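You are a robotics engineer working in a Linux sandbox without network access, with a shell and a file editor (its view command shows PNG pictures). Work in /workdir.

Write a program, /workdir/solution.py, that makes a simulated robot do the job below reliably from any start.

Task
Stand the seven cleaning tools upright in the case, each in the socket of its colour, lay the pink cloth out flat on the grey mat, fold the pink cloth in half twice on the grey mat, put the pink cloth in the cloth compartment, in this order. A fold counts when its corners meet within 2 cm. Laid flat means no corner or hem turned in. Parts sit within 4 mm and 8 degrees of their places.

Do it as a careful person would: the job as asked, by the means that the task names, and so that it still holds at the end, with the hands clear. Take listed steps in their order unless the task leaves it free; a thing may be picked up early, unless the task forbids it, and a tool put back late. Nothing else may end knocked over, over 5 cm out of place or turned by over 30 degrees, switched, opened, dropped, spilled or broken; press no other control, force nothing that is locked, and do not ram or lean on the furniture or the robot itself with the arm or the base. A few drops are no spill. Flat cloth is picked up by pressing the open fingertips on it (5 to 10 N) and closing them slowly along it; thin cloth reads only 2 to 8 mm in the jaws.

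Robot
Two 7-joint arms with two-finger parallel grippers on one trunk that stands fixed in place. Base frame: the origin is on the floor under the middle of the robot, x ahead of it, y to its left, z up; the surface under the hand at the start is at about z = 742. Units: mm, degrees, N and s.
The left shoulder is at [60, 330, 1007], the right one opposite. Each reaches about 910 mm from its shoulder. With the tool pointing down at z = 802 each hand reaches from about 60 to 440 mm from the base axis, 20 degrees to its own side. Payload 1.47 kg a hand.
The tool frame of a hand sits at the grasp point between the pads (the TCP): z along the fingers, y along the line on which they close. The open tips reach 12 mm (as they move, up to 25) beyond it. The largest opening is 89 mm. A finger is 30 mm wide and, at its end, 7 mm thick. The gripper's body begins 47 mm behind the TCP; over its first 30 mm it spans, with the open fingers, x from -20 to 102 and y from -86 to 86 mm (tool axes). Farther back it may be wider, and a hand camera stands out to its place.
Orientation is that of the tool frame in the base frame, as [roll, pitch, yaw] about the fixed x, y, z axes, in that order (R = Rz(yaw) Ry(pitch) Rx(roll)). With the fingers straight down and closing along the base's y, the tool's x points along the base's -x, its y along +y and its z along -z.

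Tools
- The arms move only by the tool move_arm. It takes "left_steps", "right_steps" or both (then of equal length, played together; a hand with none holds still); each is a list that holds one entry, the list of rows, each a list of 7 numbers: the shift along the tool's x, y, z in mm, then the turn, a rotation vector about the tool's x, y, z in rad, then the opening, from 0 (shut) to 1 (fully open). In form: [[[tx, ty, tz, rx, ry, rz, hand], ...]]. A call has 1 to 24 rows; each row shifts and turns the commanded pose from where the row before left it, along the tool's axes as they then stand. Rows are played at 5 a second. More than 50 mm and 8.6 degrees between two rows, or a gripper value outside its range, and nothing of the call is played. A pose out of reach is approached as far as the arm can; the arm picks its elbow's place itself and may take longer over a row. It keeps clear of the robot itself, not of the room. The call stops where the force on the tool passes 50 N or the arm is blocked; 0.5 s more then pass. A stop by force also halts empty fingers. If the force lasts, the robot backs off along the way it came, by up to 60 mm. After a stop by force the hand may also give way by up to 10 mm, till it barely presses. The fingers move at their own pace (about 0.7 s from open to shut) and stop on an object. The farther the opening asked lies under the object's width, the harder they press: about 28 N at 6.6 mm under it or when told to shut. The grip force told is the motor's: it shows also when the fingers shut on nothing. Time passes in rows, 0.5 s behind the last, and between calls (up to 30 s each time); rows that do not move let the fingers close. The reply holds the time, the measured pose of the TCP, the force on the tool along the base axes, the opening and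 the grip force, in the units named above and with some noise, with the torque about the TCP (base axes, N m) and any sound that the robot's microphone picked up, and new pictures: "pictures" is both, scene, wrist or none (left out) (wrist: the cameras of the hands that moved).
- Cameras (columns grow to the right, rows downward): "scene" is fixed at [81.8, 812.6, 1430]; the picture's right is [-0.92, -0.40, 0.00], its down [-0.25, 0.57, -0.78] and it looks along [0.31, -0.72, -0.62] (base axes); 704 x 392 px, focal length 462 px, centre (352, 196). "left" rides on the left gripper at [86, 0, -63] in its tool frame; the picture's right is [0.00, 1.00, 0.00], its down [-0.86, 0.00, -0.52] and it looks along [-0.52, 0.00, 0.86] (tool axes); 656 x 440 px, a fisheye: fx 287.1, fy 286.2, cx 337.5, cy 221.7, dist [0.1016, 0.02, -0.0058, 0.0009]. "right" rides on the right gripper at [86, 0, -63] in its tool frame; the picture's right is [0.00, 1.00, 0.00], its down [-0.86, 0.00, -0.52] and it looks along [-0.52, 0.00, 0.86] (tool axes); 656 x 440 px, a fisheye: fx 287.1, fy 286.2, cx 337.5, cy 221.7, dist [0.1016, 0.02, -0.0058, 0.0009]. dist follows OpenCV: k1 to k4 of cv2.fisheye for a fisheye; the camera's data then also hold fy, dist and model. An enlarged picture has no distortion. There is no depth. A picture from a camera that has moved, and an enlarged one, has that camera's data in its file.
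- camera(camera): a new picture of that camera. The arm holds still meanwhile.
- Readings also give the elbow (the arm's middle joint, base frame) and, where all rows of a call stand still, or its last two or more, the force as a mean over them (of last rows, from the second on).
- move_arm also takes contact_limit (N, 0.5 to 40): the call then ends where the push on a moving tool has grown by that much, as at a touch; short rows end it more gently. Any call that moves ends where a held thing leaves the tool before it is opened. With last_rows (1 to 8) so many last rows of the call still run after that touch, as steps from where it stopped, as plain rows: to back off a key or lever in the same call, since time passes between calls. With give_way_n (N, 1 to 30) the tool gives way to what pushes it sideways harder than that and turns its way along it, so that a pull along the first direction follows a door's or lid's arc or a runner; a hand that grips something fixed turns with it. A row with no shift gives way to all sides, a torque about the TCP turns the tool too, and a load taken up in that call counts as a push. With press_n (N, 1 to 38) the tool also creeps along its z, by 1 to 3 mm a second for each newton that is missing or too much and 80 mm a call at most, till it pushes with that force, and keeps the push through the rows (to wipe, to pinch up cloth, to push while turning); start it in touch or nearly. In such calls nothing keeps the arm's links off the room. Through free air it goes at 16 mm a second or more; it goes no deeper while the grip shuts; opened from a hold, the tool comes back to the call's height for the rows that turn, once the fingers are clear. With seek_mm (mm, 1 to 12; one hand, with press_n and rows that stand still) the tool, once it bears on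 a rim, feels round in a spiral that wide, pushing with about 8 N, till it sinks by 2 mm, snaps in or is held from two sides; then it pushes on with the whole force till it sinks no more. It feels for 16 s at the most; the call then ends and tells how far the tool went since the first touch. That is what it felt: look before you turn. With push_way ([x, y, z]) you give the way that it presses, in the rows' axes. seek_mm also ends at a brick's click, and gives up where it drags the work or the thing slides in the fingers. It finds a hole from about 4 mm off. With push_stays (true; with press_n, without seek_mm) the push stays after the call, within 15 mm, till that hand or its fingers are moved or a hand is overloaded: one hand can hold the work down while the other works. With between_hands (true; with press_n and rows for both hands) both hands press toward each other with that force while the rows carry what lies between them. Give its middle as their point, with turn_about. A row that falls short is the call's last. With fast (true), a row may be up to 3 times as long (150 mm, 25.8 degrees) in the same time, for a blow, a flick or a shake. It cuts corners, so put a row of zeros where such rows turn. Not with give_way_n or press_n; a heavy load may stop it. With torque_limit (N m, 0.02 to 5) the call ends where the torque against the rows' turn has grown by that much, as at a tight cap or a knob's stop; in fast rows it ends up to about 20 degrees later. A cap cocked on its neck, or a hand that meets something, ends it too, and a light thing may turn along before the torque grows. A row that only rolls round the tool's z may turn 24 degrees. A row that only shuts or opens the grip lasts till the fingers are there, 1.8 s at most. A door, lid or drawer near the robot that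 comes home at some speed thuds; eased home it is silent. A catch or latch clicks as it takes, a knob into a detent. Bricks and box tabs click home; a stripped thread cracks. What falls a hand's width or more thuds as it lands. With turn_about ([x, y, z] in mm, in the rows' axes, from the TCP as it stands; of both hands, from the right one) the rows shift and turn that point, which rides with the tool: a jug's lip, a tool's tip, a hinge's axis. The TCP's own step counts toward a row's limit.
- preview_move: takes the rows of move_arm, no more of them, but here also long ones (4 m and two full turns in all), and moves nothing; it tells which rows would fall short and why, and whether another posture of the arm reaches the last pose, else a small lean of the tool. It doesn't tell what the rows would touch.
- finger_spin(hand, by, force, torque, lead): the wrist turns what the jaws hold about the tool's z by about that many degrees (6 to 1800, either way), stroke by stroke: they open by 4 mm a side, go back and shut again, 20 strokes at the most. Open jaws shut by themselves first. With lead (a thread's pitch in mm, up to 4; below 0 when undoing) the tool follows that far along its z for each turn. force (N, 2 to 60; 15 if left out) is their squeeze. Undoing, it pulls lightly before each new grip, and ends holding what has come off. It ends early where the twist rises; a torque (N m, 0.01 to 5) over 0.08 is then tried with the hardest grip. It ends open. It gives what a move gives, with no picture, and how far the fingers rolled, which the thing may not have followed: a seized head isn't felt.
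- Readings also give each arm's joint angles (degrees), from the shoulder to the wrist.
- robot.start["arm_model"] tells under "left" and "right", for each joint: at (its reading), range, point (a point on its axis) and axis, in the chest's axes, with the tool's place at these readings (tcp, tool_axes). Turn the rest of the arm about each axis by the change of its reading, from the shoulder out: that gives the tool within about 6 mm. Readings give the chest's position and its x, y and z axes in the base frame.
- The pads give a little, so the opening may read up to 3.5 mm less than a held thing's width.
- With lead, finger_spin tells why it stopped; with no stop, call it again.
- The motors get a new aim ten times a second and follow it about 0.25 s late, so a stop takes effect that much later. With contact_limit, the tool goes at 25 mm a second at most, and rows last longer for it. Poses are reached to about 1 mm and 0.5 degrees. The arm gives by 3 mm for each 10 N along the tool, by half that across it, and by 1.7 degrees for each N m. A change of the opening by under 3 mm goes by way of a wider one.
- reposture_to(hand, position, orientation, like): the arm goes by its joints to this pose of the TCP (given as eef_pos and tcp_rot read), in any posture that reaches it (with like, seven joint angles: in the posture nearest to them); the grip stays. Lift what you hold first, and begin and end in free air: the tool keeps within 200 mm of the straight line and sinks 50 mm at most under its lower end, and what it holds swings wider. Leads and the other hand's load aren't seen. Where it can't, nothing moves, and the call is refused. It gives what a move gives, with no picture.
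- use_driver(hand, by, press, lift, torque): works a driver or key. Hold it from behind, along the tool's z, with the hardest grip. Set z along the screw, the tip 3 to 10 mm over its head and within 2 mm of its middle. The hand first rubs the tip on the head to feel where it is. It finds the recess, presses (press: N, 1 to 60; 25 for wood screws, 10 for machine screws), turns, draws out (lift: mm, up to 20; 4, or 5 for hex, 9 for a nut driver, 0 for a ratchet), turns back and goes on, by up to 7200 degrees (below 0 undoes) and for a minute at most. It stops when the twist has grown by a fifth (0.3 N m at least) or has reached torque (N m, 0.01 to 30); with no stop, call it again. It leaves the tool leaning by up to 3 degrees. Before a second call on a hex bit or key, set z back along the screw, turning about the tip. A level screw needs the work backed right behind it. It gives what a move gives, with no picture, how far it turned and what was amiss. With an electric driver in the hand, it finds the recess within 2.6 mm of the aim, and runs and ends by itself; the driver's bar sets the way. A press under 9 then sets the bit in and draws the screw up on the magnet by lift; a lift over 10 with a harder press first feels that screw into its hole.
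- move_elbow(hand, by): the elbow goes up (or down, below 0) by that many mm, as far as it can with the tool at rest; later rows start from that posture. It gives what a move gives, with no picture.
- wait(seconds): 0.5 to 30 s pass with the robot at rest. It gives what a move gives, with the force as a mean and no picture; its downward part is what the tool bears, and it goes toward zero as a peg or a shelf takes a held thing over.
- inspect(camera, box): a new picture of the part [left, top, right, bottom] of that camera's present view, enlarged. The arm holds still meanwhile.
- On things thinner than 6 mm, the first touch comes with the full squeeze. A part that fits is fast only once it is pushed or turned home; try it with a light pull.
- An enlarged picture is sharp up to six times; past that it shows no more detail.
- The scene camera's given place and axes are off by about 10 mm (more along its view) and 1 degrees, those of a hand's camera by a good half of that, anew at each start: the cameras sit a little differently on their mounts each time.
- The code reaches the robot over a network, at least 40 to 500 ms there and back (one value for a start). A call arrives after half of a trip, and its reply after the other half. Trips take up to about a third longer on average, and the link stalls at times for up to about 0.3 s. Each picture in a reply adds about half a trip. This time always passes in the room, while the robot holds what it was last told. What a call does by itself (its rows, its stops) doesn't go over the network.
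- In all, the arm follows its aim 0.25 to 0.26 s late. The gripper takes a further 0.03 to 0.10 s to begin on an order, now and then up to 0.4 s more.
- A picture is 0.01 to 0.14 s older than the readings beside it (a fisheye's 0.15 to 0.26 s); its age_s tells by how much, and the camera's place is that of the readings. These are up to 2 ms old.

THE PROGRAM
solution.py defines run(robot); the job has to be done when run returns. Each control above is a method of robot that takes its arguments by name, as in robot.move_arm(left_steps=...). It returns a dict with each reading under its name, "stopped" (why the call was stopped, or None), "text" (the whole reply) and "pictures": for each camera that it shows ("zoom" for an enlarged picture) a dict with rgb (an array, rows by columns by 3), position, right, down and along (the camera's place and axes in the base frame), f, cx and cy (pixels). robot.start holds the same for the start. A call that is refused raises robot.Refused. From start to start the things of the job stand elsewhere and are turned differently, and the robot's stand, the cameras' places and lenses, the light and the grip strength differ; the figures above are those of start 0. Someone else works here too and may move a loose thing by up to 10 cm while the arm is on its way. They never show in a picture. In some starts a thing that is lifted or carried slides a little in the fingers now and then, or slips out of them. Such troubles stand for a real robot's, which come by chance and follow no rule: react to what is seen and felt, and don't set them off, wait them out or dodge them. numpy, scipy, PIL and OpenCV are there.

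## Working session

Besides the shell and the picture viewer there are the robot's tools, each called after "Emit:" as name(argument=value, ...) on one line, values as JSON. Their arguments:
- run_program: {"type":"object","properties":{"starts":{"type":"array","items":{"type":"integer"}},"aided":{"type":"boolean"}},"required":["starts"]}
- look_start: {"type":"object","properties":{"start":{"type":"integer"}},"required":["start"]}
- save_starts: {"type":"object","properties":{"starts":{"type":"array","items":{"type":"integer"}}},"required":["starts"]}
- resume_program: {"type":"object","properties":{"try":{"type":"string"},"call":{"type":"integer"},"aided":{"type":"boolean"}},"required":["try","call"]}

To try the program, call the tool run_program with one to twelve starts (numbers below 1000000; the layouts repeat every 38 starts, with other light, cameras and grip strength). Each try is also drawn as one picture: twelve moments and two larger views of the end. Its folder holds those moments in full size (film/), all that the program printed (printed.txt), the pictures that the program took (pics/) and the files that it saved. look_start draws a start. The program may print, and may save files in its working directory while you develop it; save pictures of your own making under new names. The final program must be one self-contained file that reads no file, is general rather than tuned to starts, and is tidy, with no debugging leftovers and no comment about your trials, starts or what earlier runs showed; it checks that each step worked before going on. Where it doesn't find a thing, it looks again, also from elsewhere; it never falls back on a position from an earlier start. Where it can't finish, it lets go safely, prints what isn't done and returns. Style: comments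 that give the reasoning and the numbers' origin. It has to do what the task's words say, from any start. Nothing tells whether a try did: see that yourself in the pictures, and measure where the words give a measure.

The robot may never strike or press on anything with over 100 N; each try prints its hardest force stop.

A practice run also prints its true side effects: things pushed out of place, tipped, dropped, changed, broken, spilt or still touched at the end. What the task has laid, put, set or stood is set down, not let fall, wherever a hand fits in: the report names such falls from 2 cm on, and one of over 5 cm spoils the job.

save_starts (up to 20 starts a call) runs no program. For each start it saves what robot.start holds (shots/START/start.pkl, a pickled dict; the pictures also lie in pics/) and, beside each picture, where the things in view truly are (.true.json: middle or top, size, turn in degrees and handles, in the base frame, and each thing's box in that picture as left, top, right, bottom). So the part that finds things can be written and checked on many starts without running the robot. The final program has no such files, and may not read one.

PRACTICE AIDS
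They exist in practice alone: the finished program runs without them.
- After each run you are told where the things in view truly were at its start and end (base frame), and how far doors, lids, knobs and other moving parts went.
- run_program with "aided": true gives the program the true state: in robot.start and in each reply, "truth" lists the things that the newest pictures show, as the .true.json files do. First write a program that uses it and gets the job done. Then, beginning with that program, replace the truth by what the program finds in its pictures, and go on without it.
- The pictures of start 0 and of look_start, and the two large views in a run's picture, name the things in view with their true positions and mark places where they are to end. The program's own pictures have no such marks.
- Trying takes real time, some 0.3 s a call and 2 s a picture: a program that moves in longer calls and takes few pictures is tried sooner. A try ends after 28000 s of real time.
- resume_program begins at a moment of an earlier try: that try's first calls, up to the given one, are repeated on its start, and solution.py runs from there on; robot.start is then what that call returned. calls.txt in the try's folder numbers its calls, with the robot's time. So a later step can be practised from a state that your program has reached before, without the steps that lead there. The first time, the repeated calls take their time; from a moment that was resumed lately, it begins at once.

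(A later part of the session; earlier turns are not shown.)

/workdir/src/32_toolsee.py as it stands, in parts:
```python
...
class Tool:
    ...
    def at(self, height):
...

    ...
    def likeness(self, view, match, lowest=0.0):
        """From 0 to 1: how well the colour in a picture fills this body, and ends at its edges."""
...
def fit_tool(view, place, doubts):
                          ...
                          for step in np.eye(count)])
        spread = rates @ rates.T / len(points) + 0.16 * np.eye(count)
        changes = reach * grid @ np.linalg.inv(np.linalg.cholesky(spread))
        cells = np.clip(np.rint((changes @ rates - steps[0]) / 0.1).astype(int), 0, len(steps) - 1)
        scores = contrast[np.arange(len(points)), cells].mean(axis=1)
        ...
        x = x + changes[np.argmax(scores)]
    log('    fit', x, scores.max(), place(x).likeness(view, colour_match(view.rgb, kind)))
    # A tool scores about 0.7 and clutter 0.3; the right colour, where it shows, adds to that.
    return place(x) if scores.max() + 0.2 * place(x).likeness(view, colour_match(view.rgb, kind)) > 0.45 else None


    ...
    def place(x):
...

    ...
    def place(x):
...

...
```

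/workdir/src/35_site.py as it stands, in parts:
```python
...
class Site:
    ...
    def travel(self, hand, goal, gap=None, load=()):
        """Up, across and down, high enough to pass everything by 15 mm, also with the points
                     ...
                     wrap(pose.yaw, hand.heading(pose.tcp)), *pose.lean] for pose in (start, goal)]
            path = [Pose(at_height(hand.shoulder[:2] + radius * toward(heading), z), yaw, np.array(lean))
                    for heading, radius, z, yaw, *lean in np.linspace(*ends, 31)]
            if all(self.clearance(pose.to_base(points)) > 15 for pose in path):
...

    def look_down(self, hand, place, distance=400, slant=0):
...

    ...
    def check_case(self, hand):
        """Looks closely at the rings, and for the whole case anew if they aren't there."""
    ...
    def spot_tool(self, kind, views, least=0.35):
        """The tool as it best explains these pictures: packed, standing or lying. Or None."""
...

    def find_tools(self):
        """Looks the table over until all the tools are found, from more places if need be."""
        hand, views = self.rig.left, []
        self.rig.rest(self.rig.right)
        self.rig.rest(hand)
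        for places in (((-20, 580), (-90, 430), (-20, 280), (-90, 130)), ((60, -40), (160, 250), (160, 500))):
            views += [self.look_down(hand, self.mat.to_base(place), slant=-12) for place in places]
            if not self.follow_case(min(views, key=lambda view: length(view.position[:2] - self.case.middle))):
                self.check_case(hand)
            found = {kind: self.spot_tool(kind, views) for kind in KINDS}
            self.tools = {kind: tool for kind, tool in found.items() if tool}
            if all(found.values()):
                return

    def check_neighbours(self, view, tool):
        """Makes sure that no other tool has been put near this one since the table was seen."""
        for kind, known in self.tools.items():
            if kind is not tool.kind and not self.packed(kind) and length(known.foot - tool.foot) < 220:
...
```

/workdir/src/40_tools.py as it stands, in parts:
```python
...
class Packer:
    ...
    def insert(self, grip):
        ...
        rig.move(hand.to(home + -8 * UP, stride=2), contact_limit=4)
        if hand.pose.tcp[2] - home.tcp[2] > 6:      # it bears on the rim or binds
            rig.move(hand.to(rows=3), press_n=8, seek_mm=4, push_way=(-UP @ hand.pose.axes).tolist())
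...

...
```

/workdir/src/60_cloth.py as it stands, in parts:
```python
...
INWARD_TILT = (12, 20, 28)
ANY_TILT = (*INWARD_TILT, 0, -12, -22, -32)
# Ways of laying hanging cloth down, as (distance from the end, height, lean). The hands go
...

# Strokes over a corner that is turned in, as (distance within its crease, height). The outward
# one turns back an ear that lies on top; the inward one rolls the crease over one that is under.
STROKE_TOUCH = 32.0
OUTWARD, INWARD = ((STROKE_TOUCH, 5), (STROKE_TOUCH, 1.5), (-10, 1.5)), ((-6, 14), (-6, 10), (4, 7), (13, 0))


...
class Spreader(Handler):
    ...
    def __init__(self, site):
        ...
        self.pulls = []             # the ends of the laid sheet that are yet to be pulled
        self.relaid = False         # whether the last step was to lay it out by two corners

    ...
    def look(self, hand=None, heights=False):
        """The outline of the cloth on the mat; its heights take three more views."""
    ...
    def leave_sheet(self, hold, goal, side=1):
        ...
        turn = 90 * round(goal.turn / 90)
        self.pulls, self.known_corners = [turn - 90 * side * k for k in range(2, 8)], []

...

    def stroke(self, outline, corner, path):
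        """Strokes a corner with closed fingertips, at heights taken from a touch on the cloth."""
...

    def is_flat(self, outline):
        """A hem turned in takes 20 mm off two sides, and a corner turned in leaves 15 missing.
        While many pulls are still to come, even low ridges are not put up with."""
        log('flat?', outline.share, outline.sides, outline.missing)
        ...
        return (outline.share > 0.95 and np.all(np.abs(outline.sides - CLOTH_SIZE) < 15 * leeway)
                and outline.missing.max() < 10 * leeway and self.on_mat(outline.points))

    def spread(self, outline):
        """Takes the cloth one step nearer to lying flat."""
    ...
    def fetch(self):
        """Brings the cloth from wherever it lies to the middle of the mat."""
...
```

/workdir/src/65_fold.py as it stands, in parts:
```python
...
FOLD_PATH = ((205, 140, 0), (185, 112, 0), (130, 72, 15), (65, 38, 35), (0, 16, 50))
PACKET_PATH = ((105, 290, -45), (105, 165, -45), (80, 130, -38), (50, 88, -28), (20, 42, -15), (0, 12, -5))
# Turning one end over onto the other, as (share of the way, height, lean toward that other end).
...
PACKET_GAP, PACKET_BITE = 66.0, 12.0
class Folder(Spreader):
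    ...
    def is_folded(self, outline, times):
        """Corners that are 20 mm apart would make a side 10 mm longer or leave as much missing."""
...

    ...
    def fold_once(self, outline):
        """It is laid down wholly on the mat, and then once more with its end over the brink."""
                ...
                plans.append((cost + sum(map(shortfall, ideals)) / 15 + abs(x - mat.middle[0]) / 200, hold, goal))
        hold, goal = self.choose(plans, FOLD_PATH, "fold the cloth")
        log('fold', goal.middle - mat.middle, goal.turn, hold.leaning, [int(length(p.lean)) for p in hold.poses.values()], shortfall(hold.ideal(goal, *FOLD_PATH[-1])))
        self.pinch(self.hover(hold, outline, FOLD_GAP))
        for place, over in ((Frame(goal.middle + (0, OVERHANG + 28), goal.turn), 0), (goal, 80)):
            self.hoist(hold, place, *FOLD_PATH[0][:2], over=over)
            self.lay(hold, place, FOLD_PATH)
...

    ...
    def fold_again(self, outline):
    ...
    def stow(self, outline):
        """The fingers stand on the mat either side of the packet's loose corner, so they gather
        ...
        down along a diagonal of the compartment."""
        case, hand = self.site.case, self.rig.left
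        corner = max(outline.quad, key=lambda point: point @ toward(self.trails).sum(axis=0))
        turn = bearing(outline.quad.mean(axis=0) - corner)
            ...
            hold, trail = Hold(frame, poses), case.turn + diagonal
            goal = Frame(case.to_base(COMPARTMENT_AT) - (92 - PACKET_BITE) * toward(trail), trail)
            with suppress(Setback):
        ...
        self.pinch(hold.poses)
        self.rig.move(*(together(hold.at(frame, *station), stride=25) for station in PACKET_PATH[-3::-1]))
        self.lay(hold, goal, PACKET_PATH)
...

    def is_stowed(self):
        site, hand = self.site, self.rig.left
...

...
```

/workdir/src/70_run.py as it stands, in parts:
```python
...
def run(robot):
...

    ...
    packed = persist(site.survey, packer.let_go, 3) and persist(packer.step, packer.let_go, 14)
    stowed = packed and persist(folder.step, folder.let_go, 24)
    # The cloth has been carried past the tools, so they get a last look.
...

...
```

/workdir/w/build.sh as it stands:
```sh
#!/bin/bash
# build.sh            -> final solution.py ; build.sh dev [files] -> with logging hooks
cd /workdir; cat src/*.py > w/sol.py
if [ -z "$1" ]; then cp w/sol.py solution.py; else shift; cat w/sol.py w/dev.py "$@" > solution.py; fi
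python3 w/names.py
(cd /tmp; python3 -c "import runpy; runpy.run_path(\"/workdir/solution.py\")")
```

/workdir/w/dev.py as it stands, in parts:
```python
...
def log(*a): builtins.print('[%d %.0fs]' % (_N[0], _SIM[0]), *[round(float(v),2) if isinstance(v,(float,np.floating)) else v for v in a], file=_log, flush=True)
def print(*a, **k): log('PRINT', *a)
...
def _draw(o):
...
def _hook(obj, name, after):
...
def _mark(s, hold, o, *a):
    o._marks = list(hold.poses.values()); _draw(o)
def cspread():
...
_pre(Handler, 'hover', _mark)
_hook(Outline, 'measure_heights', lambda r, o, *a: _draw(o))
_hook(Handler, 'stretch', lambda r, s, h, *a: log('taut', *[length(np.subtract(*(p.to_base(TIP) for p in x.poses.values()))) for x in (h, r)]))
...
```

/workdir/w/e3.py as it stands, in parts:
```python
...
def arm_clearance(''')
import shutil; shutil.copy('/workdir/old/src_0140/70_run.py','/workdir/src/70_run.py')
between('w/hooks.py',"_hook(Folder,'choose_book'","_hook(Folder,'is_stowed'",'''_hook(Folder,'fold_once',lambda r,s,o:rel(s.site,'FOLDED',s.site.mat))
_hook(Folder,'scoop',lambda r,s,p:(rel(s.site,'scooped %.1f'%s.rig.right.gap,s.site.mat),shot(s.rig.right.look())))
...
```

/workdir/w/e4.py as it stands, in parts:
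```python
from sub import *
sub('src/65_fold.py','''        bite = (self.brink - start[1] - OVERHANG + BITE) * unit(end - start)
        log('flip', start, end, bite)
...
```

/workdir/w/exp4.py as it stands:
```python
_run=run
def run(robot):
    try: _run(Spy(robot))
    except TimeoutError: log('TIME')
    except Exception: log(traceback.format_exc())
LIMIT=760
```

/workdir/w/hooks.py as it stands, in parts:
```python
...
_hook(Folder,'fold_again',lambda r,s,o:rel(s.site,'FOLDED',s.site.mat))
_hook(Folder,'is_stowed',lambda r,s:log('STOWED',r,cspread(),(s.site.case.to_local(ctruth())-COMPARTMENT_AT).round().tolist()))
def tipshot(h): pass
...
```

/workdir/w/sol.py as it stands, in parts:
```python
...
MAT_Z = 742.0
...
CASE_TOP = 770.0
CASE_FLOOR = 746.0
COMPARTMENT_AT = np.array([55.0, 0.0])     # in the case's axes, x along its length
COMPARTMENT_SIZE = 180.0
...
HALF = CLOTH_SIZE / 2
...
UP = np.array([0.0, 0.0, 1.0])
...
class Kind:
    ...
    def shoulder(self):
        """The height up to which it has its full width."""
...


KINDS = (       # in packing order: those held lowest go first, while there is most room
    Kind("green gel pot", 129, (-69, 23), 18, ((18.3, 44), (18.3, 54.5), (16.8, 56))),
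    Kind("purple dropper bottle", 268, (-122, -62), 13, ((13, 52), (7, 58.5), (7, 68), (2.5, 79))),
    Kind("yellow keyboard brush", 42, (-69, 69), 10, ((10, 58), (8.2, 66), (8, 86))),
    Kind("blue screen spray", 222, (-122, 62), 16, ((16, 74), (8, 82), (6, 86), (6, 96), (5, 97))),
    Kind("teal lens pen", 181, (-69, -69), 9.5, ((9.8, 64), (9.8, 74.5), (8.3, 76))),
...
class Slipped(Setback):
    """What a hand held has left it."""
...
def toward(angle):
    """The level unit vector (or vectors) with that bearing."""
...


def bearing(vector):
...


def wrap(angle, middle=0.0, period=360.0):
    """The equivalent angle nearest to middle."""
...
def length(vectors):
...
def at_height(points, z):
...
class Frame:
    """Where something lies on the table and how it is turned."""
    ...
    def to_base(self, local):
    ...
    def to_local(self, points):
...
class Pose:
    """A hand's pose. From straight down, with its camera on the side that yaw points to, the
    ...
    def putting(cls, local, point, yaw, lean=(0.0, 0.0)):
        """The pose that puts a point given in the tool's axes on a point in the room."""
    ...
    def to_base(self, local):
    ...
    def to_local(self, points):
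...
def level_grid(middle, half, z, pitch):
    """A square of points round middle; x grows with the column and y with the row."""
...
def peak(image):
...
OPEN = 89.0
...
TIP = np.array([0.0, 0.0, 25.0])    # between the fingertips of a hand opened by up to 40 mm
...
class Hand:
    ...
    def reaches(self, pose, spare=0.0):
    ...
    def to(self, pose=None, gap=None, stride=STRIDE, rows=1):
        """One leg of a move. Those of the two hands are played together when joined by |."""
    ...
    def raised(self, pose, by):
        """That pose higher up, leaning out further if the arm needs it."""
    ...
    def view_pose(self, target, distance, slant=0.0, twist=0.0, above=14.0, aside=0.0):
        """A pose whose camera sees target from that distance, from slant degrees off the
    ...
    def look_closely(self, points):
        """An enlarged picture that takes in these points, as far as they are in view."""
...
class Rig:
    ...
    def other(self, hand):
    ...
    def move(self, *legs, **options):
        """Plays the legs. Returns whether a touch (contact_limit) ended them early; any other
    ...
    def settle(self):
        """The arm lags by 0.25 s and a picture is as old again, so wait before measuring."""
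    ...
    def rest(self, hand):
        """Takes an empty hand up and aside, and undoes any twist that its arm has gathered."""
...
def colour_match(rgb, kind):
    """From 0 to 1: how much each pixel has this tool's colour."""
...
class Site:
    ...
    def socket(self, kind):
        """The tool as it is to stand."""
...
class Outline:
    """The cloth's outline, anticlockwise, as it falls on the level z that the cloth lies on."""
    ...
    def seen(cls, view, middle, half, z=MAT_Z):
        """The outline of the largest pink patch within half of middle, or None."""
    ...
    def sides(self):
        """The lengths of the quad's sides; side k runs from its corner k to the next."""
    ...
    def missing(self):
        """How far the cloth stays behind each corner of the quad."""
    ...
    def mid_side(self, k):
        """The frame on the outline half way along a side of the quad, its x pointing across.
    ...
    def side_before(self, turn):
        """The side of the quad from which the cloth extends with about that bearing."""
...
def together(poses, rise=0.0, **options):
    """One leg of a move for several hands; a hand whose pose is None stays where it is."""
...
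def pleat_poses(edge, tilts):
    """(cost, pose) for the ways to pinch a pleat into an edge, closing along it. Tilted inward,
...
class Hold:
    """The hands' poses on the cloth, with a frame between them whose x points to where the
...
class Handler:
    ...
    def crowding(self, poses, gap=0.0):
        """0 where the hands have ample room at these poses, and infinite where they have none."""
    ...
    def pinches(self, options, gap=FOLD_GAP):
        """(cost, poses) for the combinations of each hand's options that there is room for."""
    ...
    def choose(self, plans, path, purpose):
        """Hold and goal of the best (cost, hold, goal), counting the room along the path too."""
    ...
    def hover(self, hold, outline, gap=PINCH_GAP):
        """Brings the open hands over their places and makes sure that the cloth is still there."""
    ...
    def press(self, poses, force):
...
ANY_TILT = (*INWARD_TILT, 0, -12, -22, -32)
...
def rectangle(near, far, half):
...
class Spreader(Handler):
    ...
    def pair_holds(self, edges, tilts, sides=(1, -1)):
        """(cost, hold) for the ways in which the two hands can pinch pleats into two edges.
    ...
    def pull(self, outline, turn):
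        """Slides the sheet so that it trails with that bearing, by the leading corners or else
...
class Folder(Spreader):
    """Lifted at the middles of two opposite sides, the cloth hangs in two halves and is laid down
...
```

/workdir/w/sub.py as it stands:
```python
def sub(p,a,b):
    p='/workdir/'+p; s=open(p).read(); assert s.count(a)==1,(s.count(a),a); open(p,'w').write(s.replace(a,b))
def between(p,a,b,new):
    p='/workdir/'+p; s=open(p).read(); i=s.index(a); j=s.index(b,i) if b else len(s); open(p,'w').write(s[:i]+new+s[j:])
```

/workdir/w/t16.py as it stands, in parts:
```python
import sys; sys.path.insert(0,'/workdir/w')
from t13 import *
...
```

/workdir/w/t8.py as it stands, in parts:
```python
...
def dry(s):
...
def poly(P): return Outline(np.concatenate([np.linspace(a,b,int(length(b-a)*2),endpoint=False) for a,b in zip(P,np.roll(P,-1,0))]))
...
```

```bash
cd /workdir; cat > /tmp/e.py <<'E'
import sys; sys.path.insert(0,'/workdir/w')
from sub import sub
# --- tools
sub('src/35_site.py','''            path = [Pose(at_height(hand.shoulder[:2] + radius * toward(heading), z), yaw, np.array(lean))
                    for heading, radius, z, yaw, *lean in np.linspace(*ends, 31)]''',
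'''            path = [hand.raised(Pose(at_height(hand.shoulder[:2] + radius * toward(heading), z), yaw, np.array(lean)), 0)
                    for heading, radius, z, yaw, *lean in np.linspace(*ends, 31)]''')
s=open('/workdir/src/35_site.py').read()
a=s.index("    def find_tools(self):"); b=s.index("    def check_neighbours")
s=s[:a]+'''    def find_tools(self):
        """Looks the table over until all the tools are found. Packed ones hide each other, so
        where there is doubt it looks at the sockets from close by, and then everywhere else."""
        hand, views = self.rig.left, []
        self.rig.rest(self.rig.right)
        self.rig.rest(hand)
        self.check_case(hand)
        for places, distance in ((self.mat.to_base([(-20, 580), (-90, 430), (-20, 280), (-90, 130)]), 400),
                                 (self.case.to_base([(-120, -70), (-120, 70)]), 290),
                                 (self.mat.to_base([(60, -40), (160, 250), (160, 500)]), 400)):
            views += [self.look_down(hand, place, distance, slant=-12) for place in places]
            found = {kind: self.spot_tool(kind, views) for kind in KINDS}
            self.tools = {kind: tool for kind, tool in found.items() if tool}
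            if all(tool and tool.foot[2] < CASE_TOP for tool in found.values()):
                return

'''+s[b:]
open('/workdir/src/35_site.py','w').write(s)
sub('src/32_toolsee.py','''    # A tool scores about 0.7 and clutter 0.3; the right colour, where it shows, adds to that.
    return place(x) if scores.max() + 0.2 * place(x).likeness(view, colour_match(view.rgb, kind)) > 0.45 else None''',
'''    # A tool scores about 0.7 (0.4 from its end) and clutter 0.3. The right colour adds to that,
    # and so does being just where it was expected.
    support = 0.2 * place(x).likeness(view, colour_match(view.rgb, kind)) + 0.13 * (length(x) < 1.5)
    return place(x) if scores.max() + support > 0.45 else None''')
sub('src/40_tools.py','''        if hand.pose.tcp[2] - home.tcp[2] > 6:      # it bears''','''        if hand.gap < 2 * kind.radius - 5:
            raise Slipped(f"the {kind.name} has left the fingers")
        if hand.pose.tcp[2] - home.tcp[2] > 6:      # it bears''')
# --- cloth
sub('src/60_cloth.py',"ANY_TILT = (*INWARD_TILT, 0, -12, -22, -32)","ANY_TILT = (*INWARD_TILT, 0, -12, 38, -22, -32)")
s=open('/workdir/src/60_cloth.py').read()
a=s.index("    def stroke(self"); b=s.index("    def is_flat(self")
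s=s[:a]+'''    def fingertips(self, frame, z, path):
        """The hold of one closed hand at a frame and height, its flat side along the frame's x."""
        options = [(abs(lean) / 10, Pose.putting(TIP, at_height(frame.middle, z), frame.turn + side, lean * toward(frame.turn)))
                   for lean in (0, -12, 12, -24, 24, -36, 36) for side in (90, -90)]
        plans = [(cost + length(frame.middle - hand.shoulder[:2]) / 300, Hold(frame, poses), frame)
                 for hand in self.rig.hands for cost, poses in self.pinches({hand: options}, 0)]
        return self.choose(plans, path, "stroke the cloth")[0]

    def stroke(self, hold, path):
        for station in path:
            self.rig.move(together(hold.at(hold.frame, *station), stride=5))
        self.rig.move(together(hold.at(hold.frame, path[-1][0], 90), stride=20))

    def smooth_corners(self, outline):
        """Gives each corner that is turned in the next kind of stroke. Tells whether it did."""
        ears = [corner for corner in outline.broad_corners if corner.blunt > 6 and self.strokes]
        path = self.strokes.pop(0) if ears else None
        for corner in ears:
            log('ear', corner.blunt, corner.at, len(self.strokes))
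            turn = bearing(corner.sides.sum(axis=0))
            with suppress(NoRoom):
                hold = self.fingertips(Frame(corner.at + 32 * toward(turn), turn), MAT_Z + 2, path)
                # The heights have to be finer than the arm knows them, so they count from a touch.
                self.press(self.hover(hold, outline, 0), 3)
                self.stroke(Hold(hold.frame, {hand: hand.pose for hand in hold.poses}), path)
        return bool(ears)

'''+s[b:]
s=s.replace('''# Strokes over a corner that is turned in, as (distance within its crease, height). The outward
# one turns back an ear that lies on top; the inward one rolls the crease over one that is under.
STROKE_TOUCH = 32.0
OUTWARD, INWARD = ((STROKE_TOUCH, 5), (STROKE_TOUCH, 1.5), (-10, 1.5)), ((-6, 14), (-6, 10), (4, 7), (13, 0))
''','''# Strokes over a corner that is turned in, as (distance inward, height) from 32 mm within its crease.
# The outward one turns back a tip that lies on top; the inward one rolls the crease off one beneath.
OUTWARD = ((0, 14), (0, 5), (0, 1.5), (-42, 1.5))
INWARD = ((0, 14), (-38, 14), (-38, 10), (-28, 7), (-19, 0))
''')
s=s.replace('''        self.relaid = False ''','''        self.strokes = []           # and the strokes that its corners may yet get
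        self.relaid = False ''')
s=s.replace('''        self.pulls, self.known_corners = [turn - 90 * side * k for k in range(2, 8)], []''','''        self.pulls, self.strokes = [turn - 90 * side * k for k in range(2, 8)], [OUTWARD, INWARD, OUTWARD]
        self.known_corners = []''')
s=s.replace('''        """A hem turned in takes 20 mm off two sides, and a corner turned in leaves 15 missing.
        While many pulls are still to come, even low ridges are not put up with."""''','''        """A hem turned in takes 20 mm off two sides, and more than a corner's tip leaves 15
        missing. While many pulls are still to come, even low ridges are not put up with."""''')
s=s.replace("outline.missing.max() < 10 * leeway and","outline.missing.max() < 9 + 4 * leeway and")
open('/workdir/src/60_cloth.py','w').write(s)
sub('src/65_fold.py',"((105, 290, -45), (105, 165, -45), (80, 130, -38), (50, 88, -28), (20, 42, -15), (0, 12, -5))","((152, 290, -45), (152, 180, -45), (136, 135, -40), (85, 75, -30), (28, 30, -15), (0, 12, -5))")
sub('src/65_fold.py',"hold.at(frame, *station), stride=25) for station in","hold.at(frame, 0.6 * back, *rest), stride=25) for back, *rest in")
sub('src/65_fold.py',"(92 - PACKET_BITE)","(96 - PACKET_BITE)")
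sub('src/65_fold.py',"        case, hand = self.site.case, self.rig.left\n","        hand = self.rig.left\n        self.rig.rest(self.rig.right)\n        self.site.check_case(hand)\n        case = self.site.case\n")
s=open('/workdir/src/65_fold.py').read()
a=s.index("    def is_stowed(self")
s=s[:a]+'''    def tuck_in(self):
        """Tells whether the packet is in its compartment, after pushing in what rests on the wall."""
        rig, case, hand = self.rig, self.site.case, self.rig.left
        compartment = Frame(case.to_base(COMPARTMENT_AT), case.turn)
        for _ in range(4):
            rig.rest(rig.right)
            rig.move(hand.to(hand.view_pose(at_height(compartment.middle, CASE_FLOOR), 330, above=18), OPEN))
            rig.settle()
            outline = Outline.seen(hand.look_closely(level_grid(compartment.middle, 130, CASE_TOP, 130)), compartment.middle, 160, CASE_TOP)
            if outline is None:
                return False
            local = compartment.to_local(outline.points)
            index, axis = peak(np.abs(local))
            excess = abs(local[index, axis]) - COMPARTMENT_SIZE / 2
            log('stowed?', outline.sides, outline.missing, excess)
            if not 2 < excess < 40:
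                break
            frame = Frame(outline.points[index], case.turn + 90 * axis + 180 * (local[index, axis] > 0))
            path = (-20, 40), (-20, 0), (excess + 12, 0)
            with suppress(NoRoom):
                hold = self.fingertips(frame, CASE_TOP + 2.5, path)
                for pusher, pose in hold.at(frame, *path[0]).items():
                    rig.rest(rig.other(pusher))
                    self.site.travel(pusher, pose, 0)
                self.stroke(hold, path)
        return excess < 10

    def step(self):
        """Looks at the cloth and does what comes next. Tells whether the job was finished already.
        A fold that has come out badly is spread out again."""
        try:
            outline = self.look()
            if self.is_folded(outline, 2):
                self.stow(outline)
            elif self.is_folded(outline, 1):
                self.fold_again(outline)
            elif not self.is_flat(outline):
                self.trails = []
                self.spread(outline)
            elif not self.smooth_corners(outline):
                self.fold_once(outline)
        except Astray:
            if len(self.trails) == 2 and self.tuck_in():
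                return True
            self.trails = []
            self.fetch()
        return False


'''
open('/workdir/src/65_fold.py','w').write(s)
sub('src/70_run.py',"folder.let_go, 24)","folder.let_go, 36)")
sub('w/hooks.py',"_hook(Folder,'is_stowed'","_hook(Folder,'tuck_in'")
sub('w/dev.py',"    o._marks = list(hold.poses.values()); _draw(o)","    o._marks = list(hold.poses.values()); hasattr(o, '_dev') and _draw(o)")
sub('w/dev.py',"lambda r, o, *a: _draw(o))","lambda r, o, *a: hasattr(o, '_dev') and _draw(o))")
E
python3 /tmp/e.py; sed -i 's/LIMIT=760/LIMIT=800/' w/exp4.py; w/build.sh dev w/hooks.py w/exp4.py; cat w/t12.py; cd w; python3 t12.py 16 0 25 11 2>&1 | cut -c1-170 | tail -30
```

```text
from t8 import *
import sol
def go(s,off):
    site=dry(s); site.tools={k:site.socket(k) for k in KINDS}; f=Folder(site); out=[]; rig=site.rig
    sol.log=lambda *a: a[0]=='flip' or out.append(' '.join('%.1f'%v if isinstance(v,float) else str(np.round(v).astype(int)) if isinstance(v,(list,np.ndarray)) else str(v) for v in a))
    sol.Outline.still_in=lambda *a: True; sol.Hand.look=sol.Hand.look_closely=lambda *a: None
    G=[]; lay=f.lay
    def lay2(h,g,p): G.append(g); lay(h,g,p)
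    f.lay=lay2; t=time.time(); fp=f.flip_poses; F=[]
    def fp2(*a): F.append(fp(*a)); return F[-1]
    f.flip_poses=fp2
    try:
        f.fold_once(poly(site.mat.to_base(off+rectangle(-HALF,HALF,HALF)))); rig.rest(rig.left); rig.rest(rig.right)
        P=G[-1].to_base(rectangle(-24,112,HALF)); f.fold_again(poly(P)); out.append(str([int(shortfall(i)) for i in F[-1]]))
        P[:,1]=np.maximum(P[:,1],P[:,1].mean()); rig.rest(rig.right); f.stow(poly(P))
    except Setback as e: out.append('SETBACK %s'%e)
    print(s,site.mat.middle,' '.join(out).replace('  ',' ').replace('[ ','['),'sim %d cpu %d'%(rig.robot.n,time.time()-t))
for s in map(int,sys.argv[1:]): go(s,np.array([25,0]))
16 [ 660. -255.] SETBACK there is no room to fold the cloth sim 12 cpu 0
Traceback (most recent call last):
  File "/workdir/w/t12.py", line 18, in <module>
    for s in map(int,sys.argv[1:]): go(s,np.array([25,0]))
                                    ~~^^^^^^^^^^^^^^^^^^^^
  File "/workdir/w/t12.py", line 15, in go
    P[:,1]=np.maximum(P[:,1],P[:,1].mean()); rig.rest(rig.right); f.stow(poly(P))
                                                                  ~~~~~~^^^^^^^^^
  File "/workdir/w/sol.py", line 2130, in stow
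    self.site.check_case(hand)
    ~~~~~~~~~~~~~~~~~~~~^^^^^^
  File "/workdir/w/sol.py", line 915, in check_case
    if self.follow_case(hand.look_closely(field)):
       ~~~~~~~~~~~~~~~~^^^^^^^^^^^^^^^^^^^^^^^^^^
  File "/workdir/w/sol.py", line 894, in follow_case
    rings = ring_middles(view, self.case)
  File "/workdir/w/sol.py", line 519, in ring_middles
    chroma = np.ptp(view.rgb, axis=2)
                    ^^^^^^^^
AttributeError: 'NoneType' object has no attribute 'rgb'
```

```bash
cd /workdir/w; sed -i 's/sol.Outline.still_in=lambda \*a: True;/sol.Outline.still_in=sol.Site.check_case=lambda *a: True;/' t12.py; cat > /tmp/d.py <<'E'
import sys; sys.path.insert(0,'/workdir/w')
from t8 import *
import sol
site=dry(16); site.tools={k:site.socket(k) for k in KINDS}; f=Folder(site); rig=site.rig
for off in ((25,0),(0,0),(-25,20),(-25,-20)):
    o=poly(site.mat.to_base(np.array(off)+rectangle(-HALF,HALF,HALF))); k=o.side_before(90)
    print(off,[(int(length(p.lean)),int(wrap(p.yaw)),int(rig.left.reaches(p)),int(rig.left.reaches(p+50*UP)),f.crowding({rig.left:p},58)) for c,p in pleat_poses(o.mid_side(k+2),ANY_TILT) if rig.left.reaches(p)])
    H=list(f.pair_holds((o.mid_side(k),o.mid_side(k+2)),ANY_TILT)); print(len(H))
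print(site.case)
E
python3 /tmp/d.py; python3 t12.py 0 25 11 2>&1 | cut -c1-200
```

```text
(25, 0) [(38, -90, 1, 1, inf), (38, 90, 1, 1, inf)]
0
(0, 0) [(20, -90, 1, 1, 0.0), (20, 90, 1, 1, inf), (28, -90, 1, 1, inf), (28, 90, 1, 1, inf), (38, -90, 1, 1, inf), (38, 90, 1, 1, inf)]
12
(-25, 20) [(12, -90, 1, 1, 0.0), (12, 90, 1, 1, inf), (20, -90, 1, 1, inf), (20, 90, 1, 1, inf), (28, -90, 1, 1, inf), (28, 90, 1, 1, inf), (38, -90, 1, 1, inf), (38, 90, 1, 1, inf)]
12
(-25, -20) [(20, -90, 1, 1, 0.0), (20, 90, 1, 1, 0.0), (28, -90, 1, 1, 0.0), (28, 90, 1, 1, inf), (38, -90, 1, 1, inf), (38, 90, 1, 1, inf)]
36
Frame(middle=array([709., 109.]), turn=101.0)
0 [ 410. -155.] fold [8 -76] 180 1 [12 12] 0.0 [0, 0, 0, 0, 0, 0, 0] stow -45.3 -133.0 -135.0 1 [0] [0 0 0 0 0 0] sim 134 cpu 0
25 [ 610. -105.] fold [-52 -76] 180 1 [12 12] 27.0 [0, 0, 0, 0, 0, 0, 0] stow -45.3 -307.0 -135.0 1 [0] [39 30 24 9 0 0] sim 134 cpu 0
11 [610.  45.] fold [-52 -76] 180 1 [12 12] 15.0 [0, 0, 0, 0, 0, 17, 20] stow -45.3 -231.0 -135.0 1 [0] [0 0 0 0 0 3] sim 134 cpu 0
```

```bash
cd /workdir; cat > /tmp/e.py <<'E'
import sys; sys.path.insert(0,'/workdir/w')
from sub import sub
sub('src/65_fold.py','''        hold, goal = self.choose(plans, FOLD_PATH, "fold the cloth")
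''','''        try:
            hold, goal = self.choose(plans, FOLD_PATH, "fold the cloth")
        except NoRoom:      # there is more of it nearer to the robot and further from the case
            return self.pull(outline, 90 * np.argmax(mat.to_local(outline.middle)))
''')
E
python3 /tmp/e.py; w/build.sh dev w/hooks.py w/exp4.py
```

```text
(no output)
```

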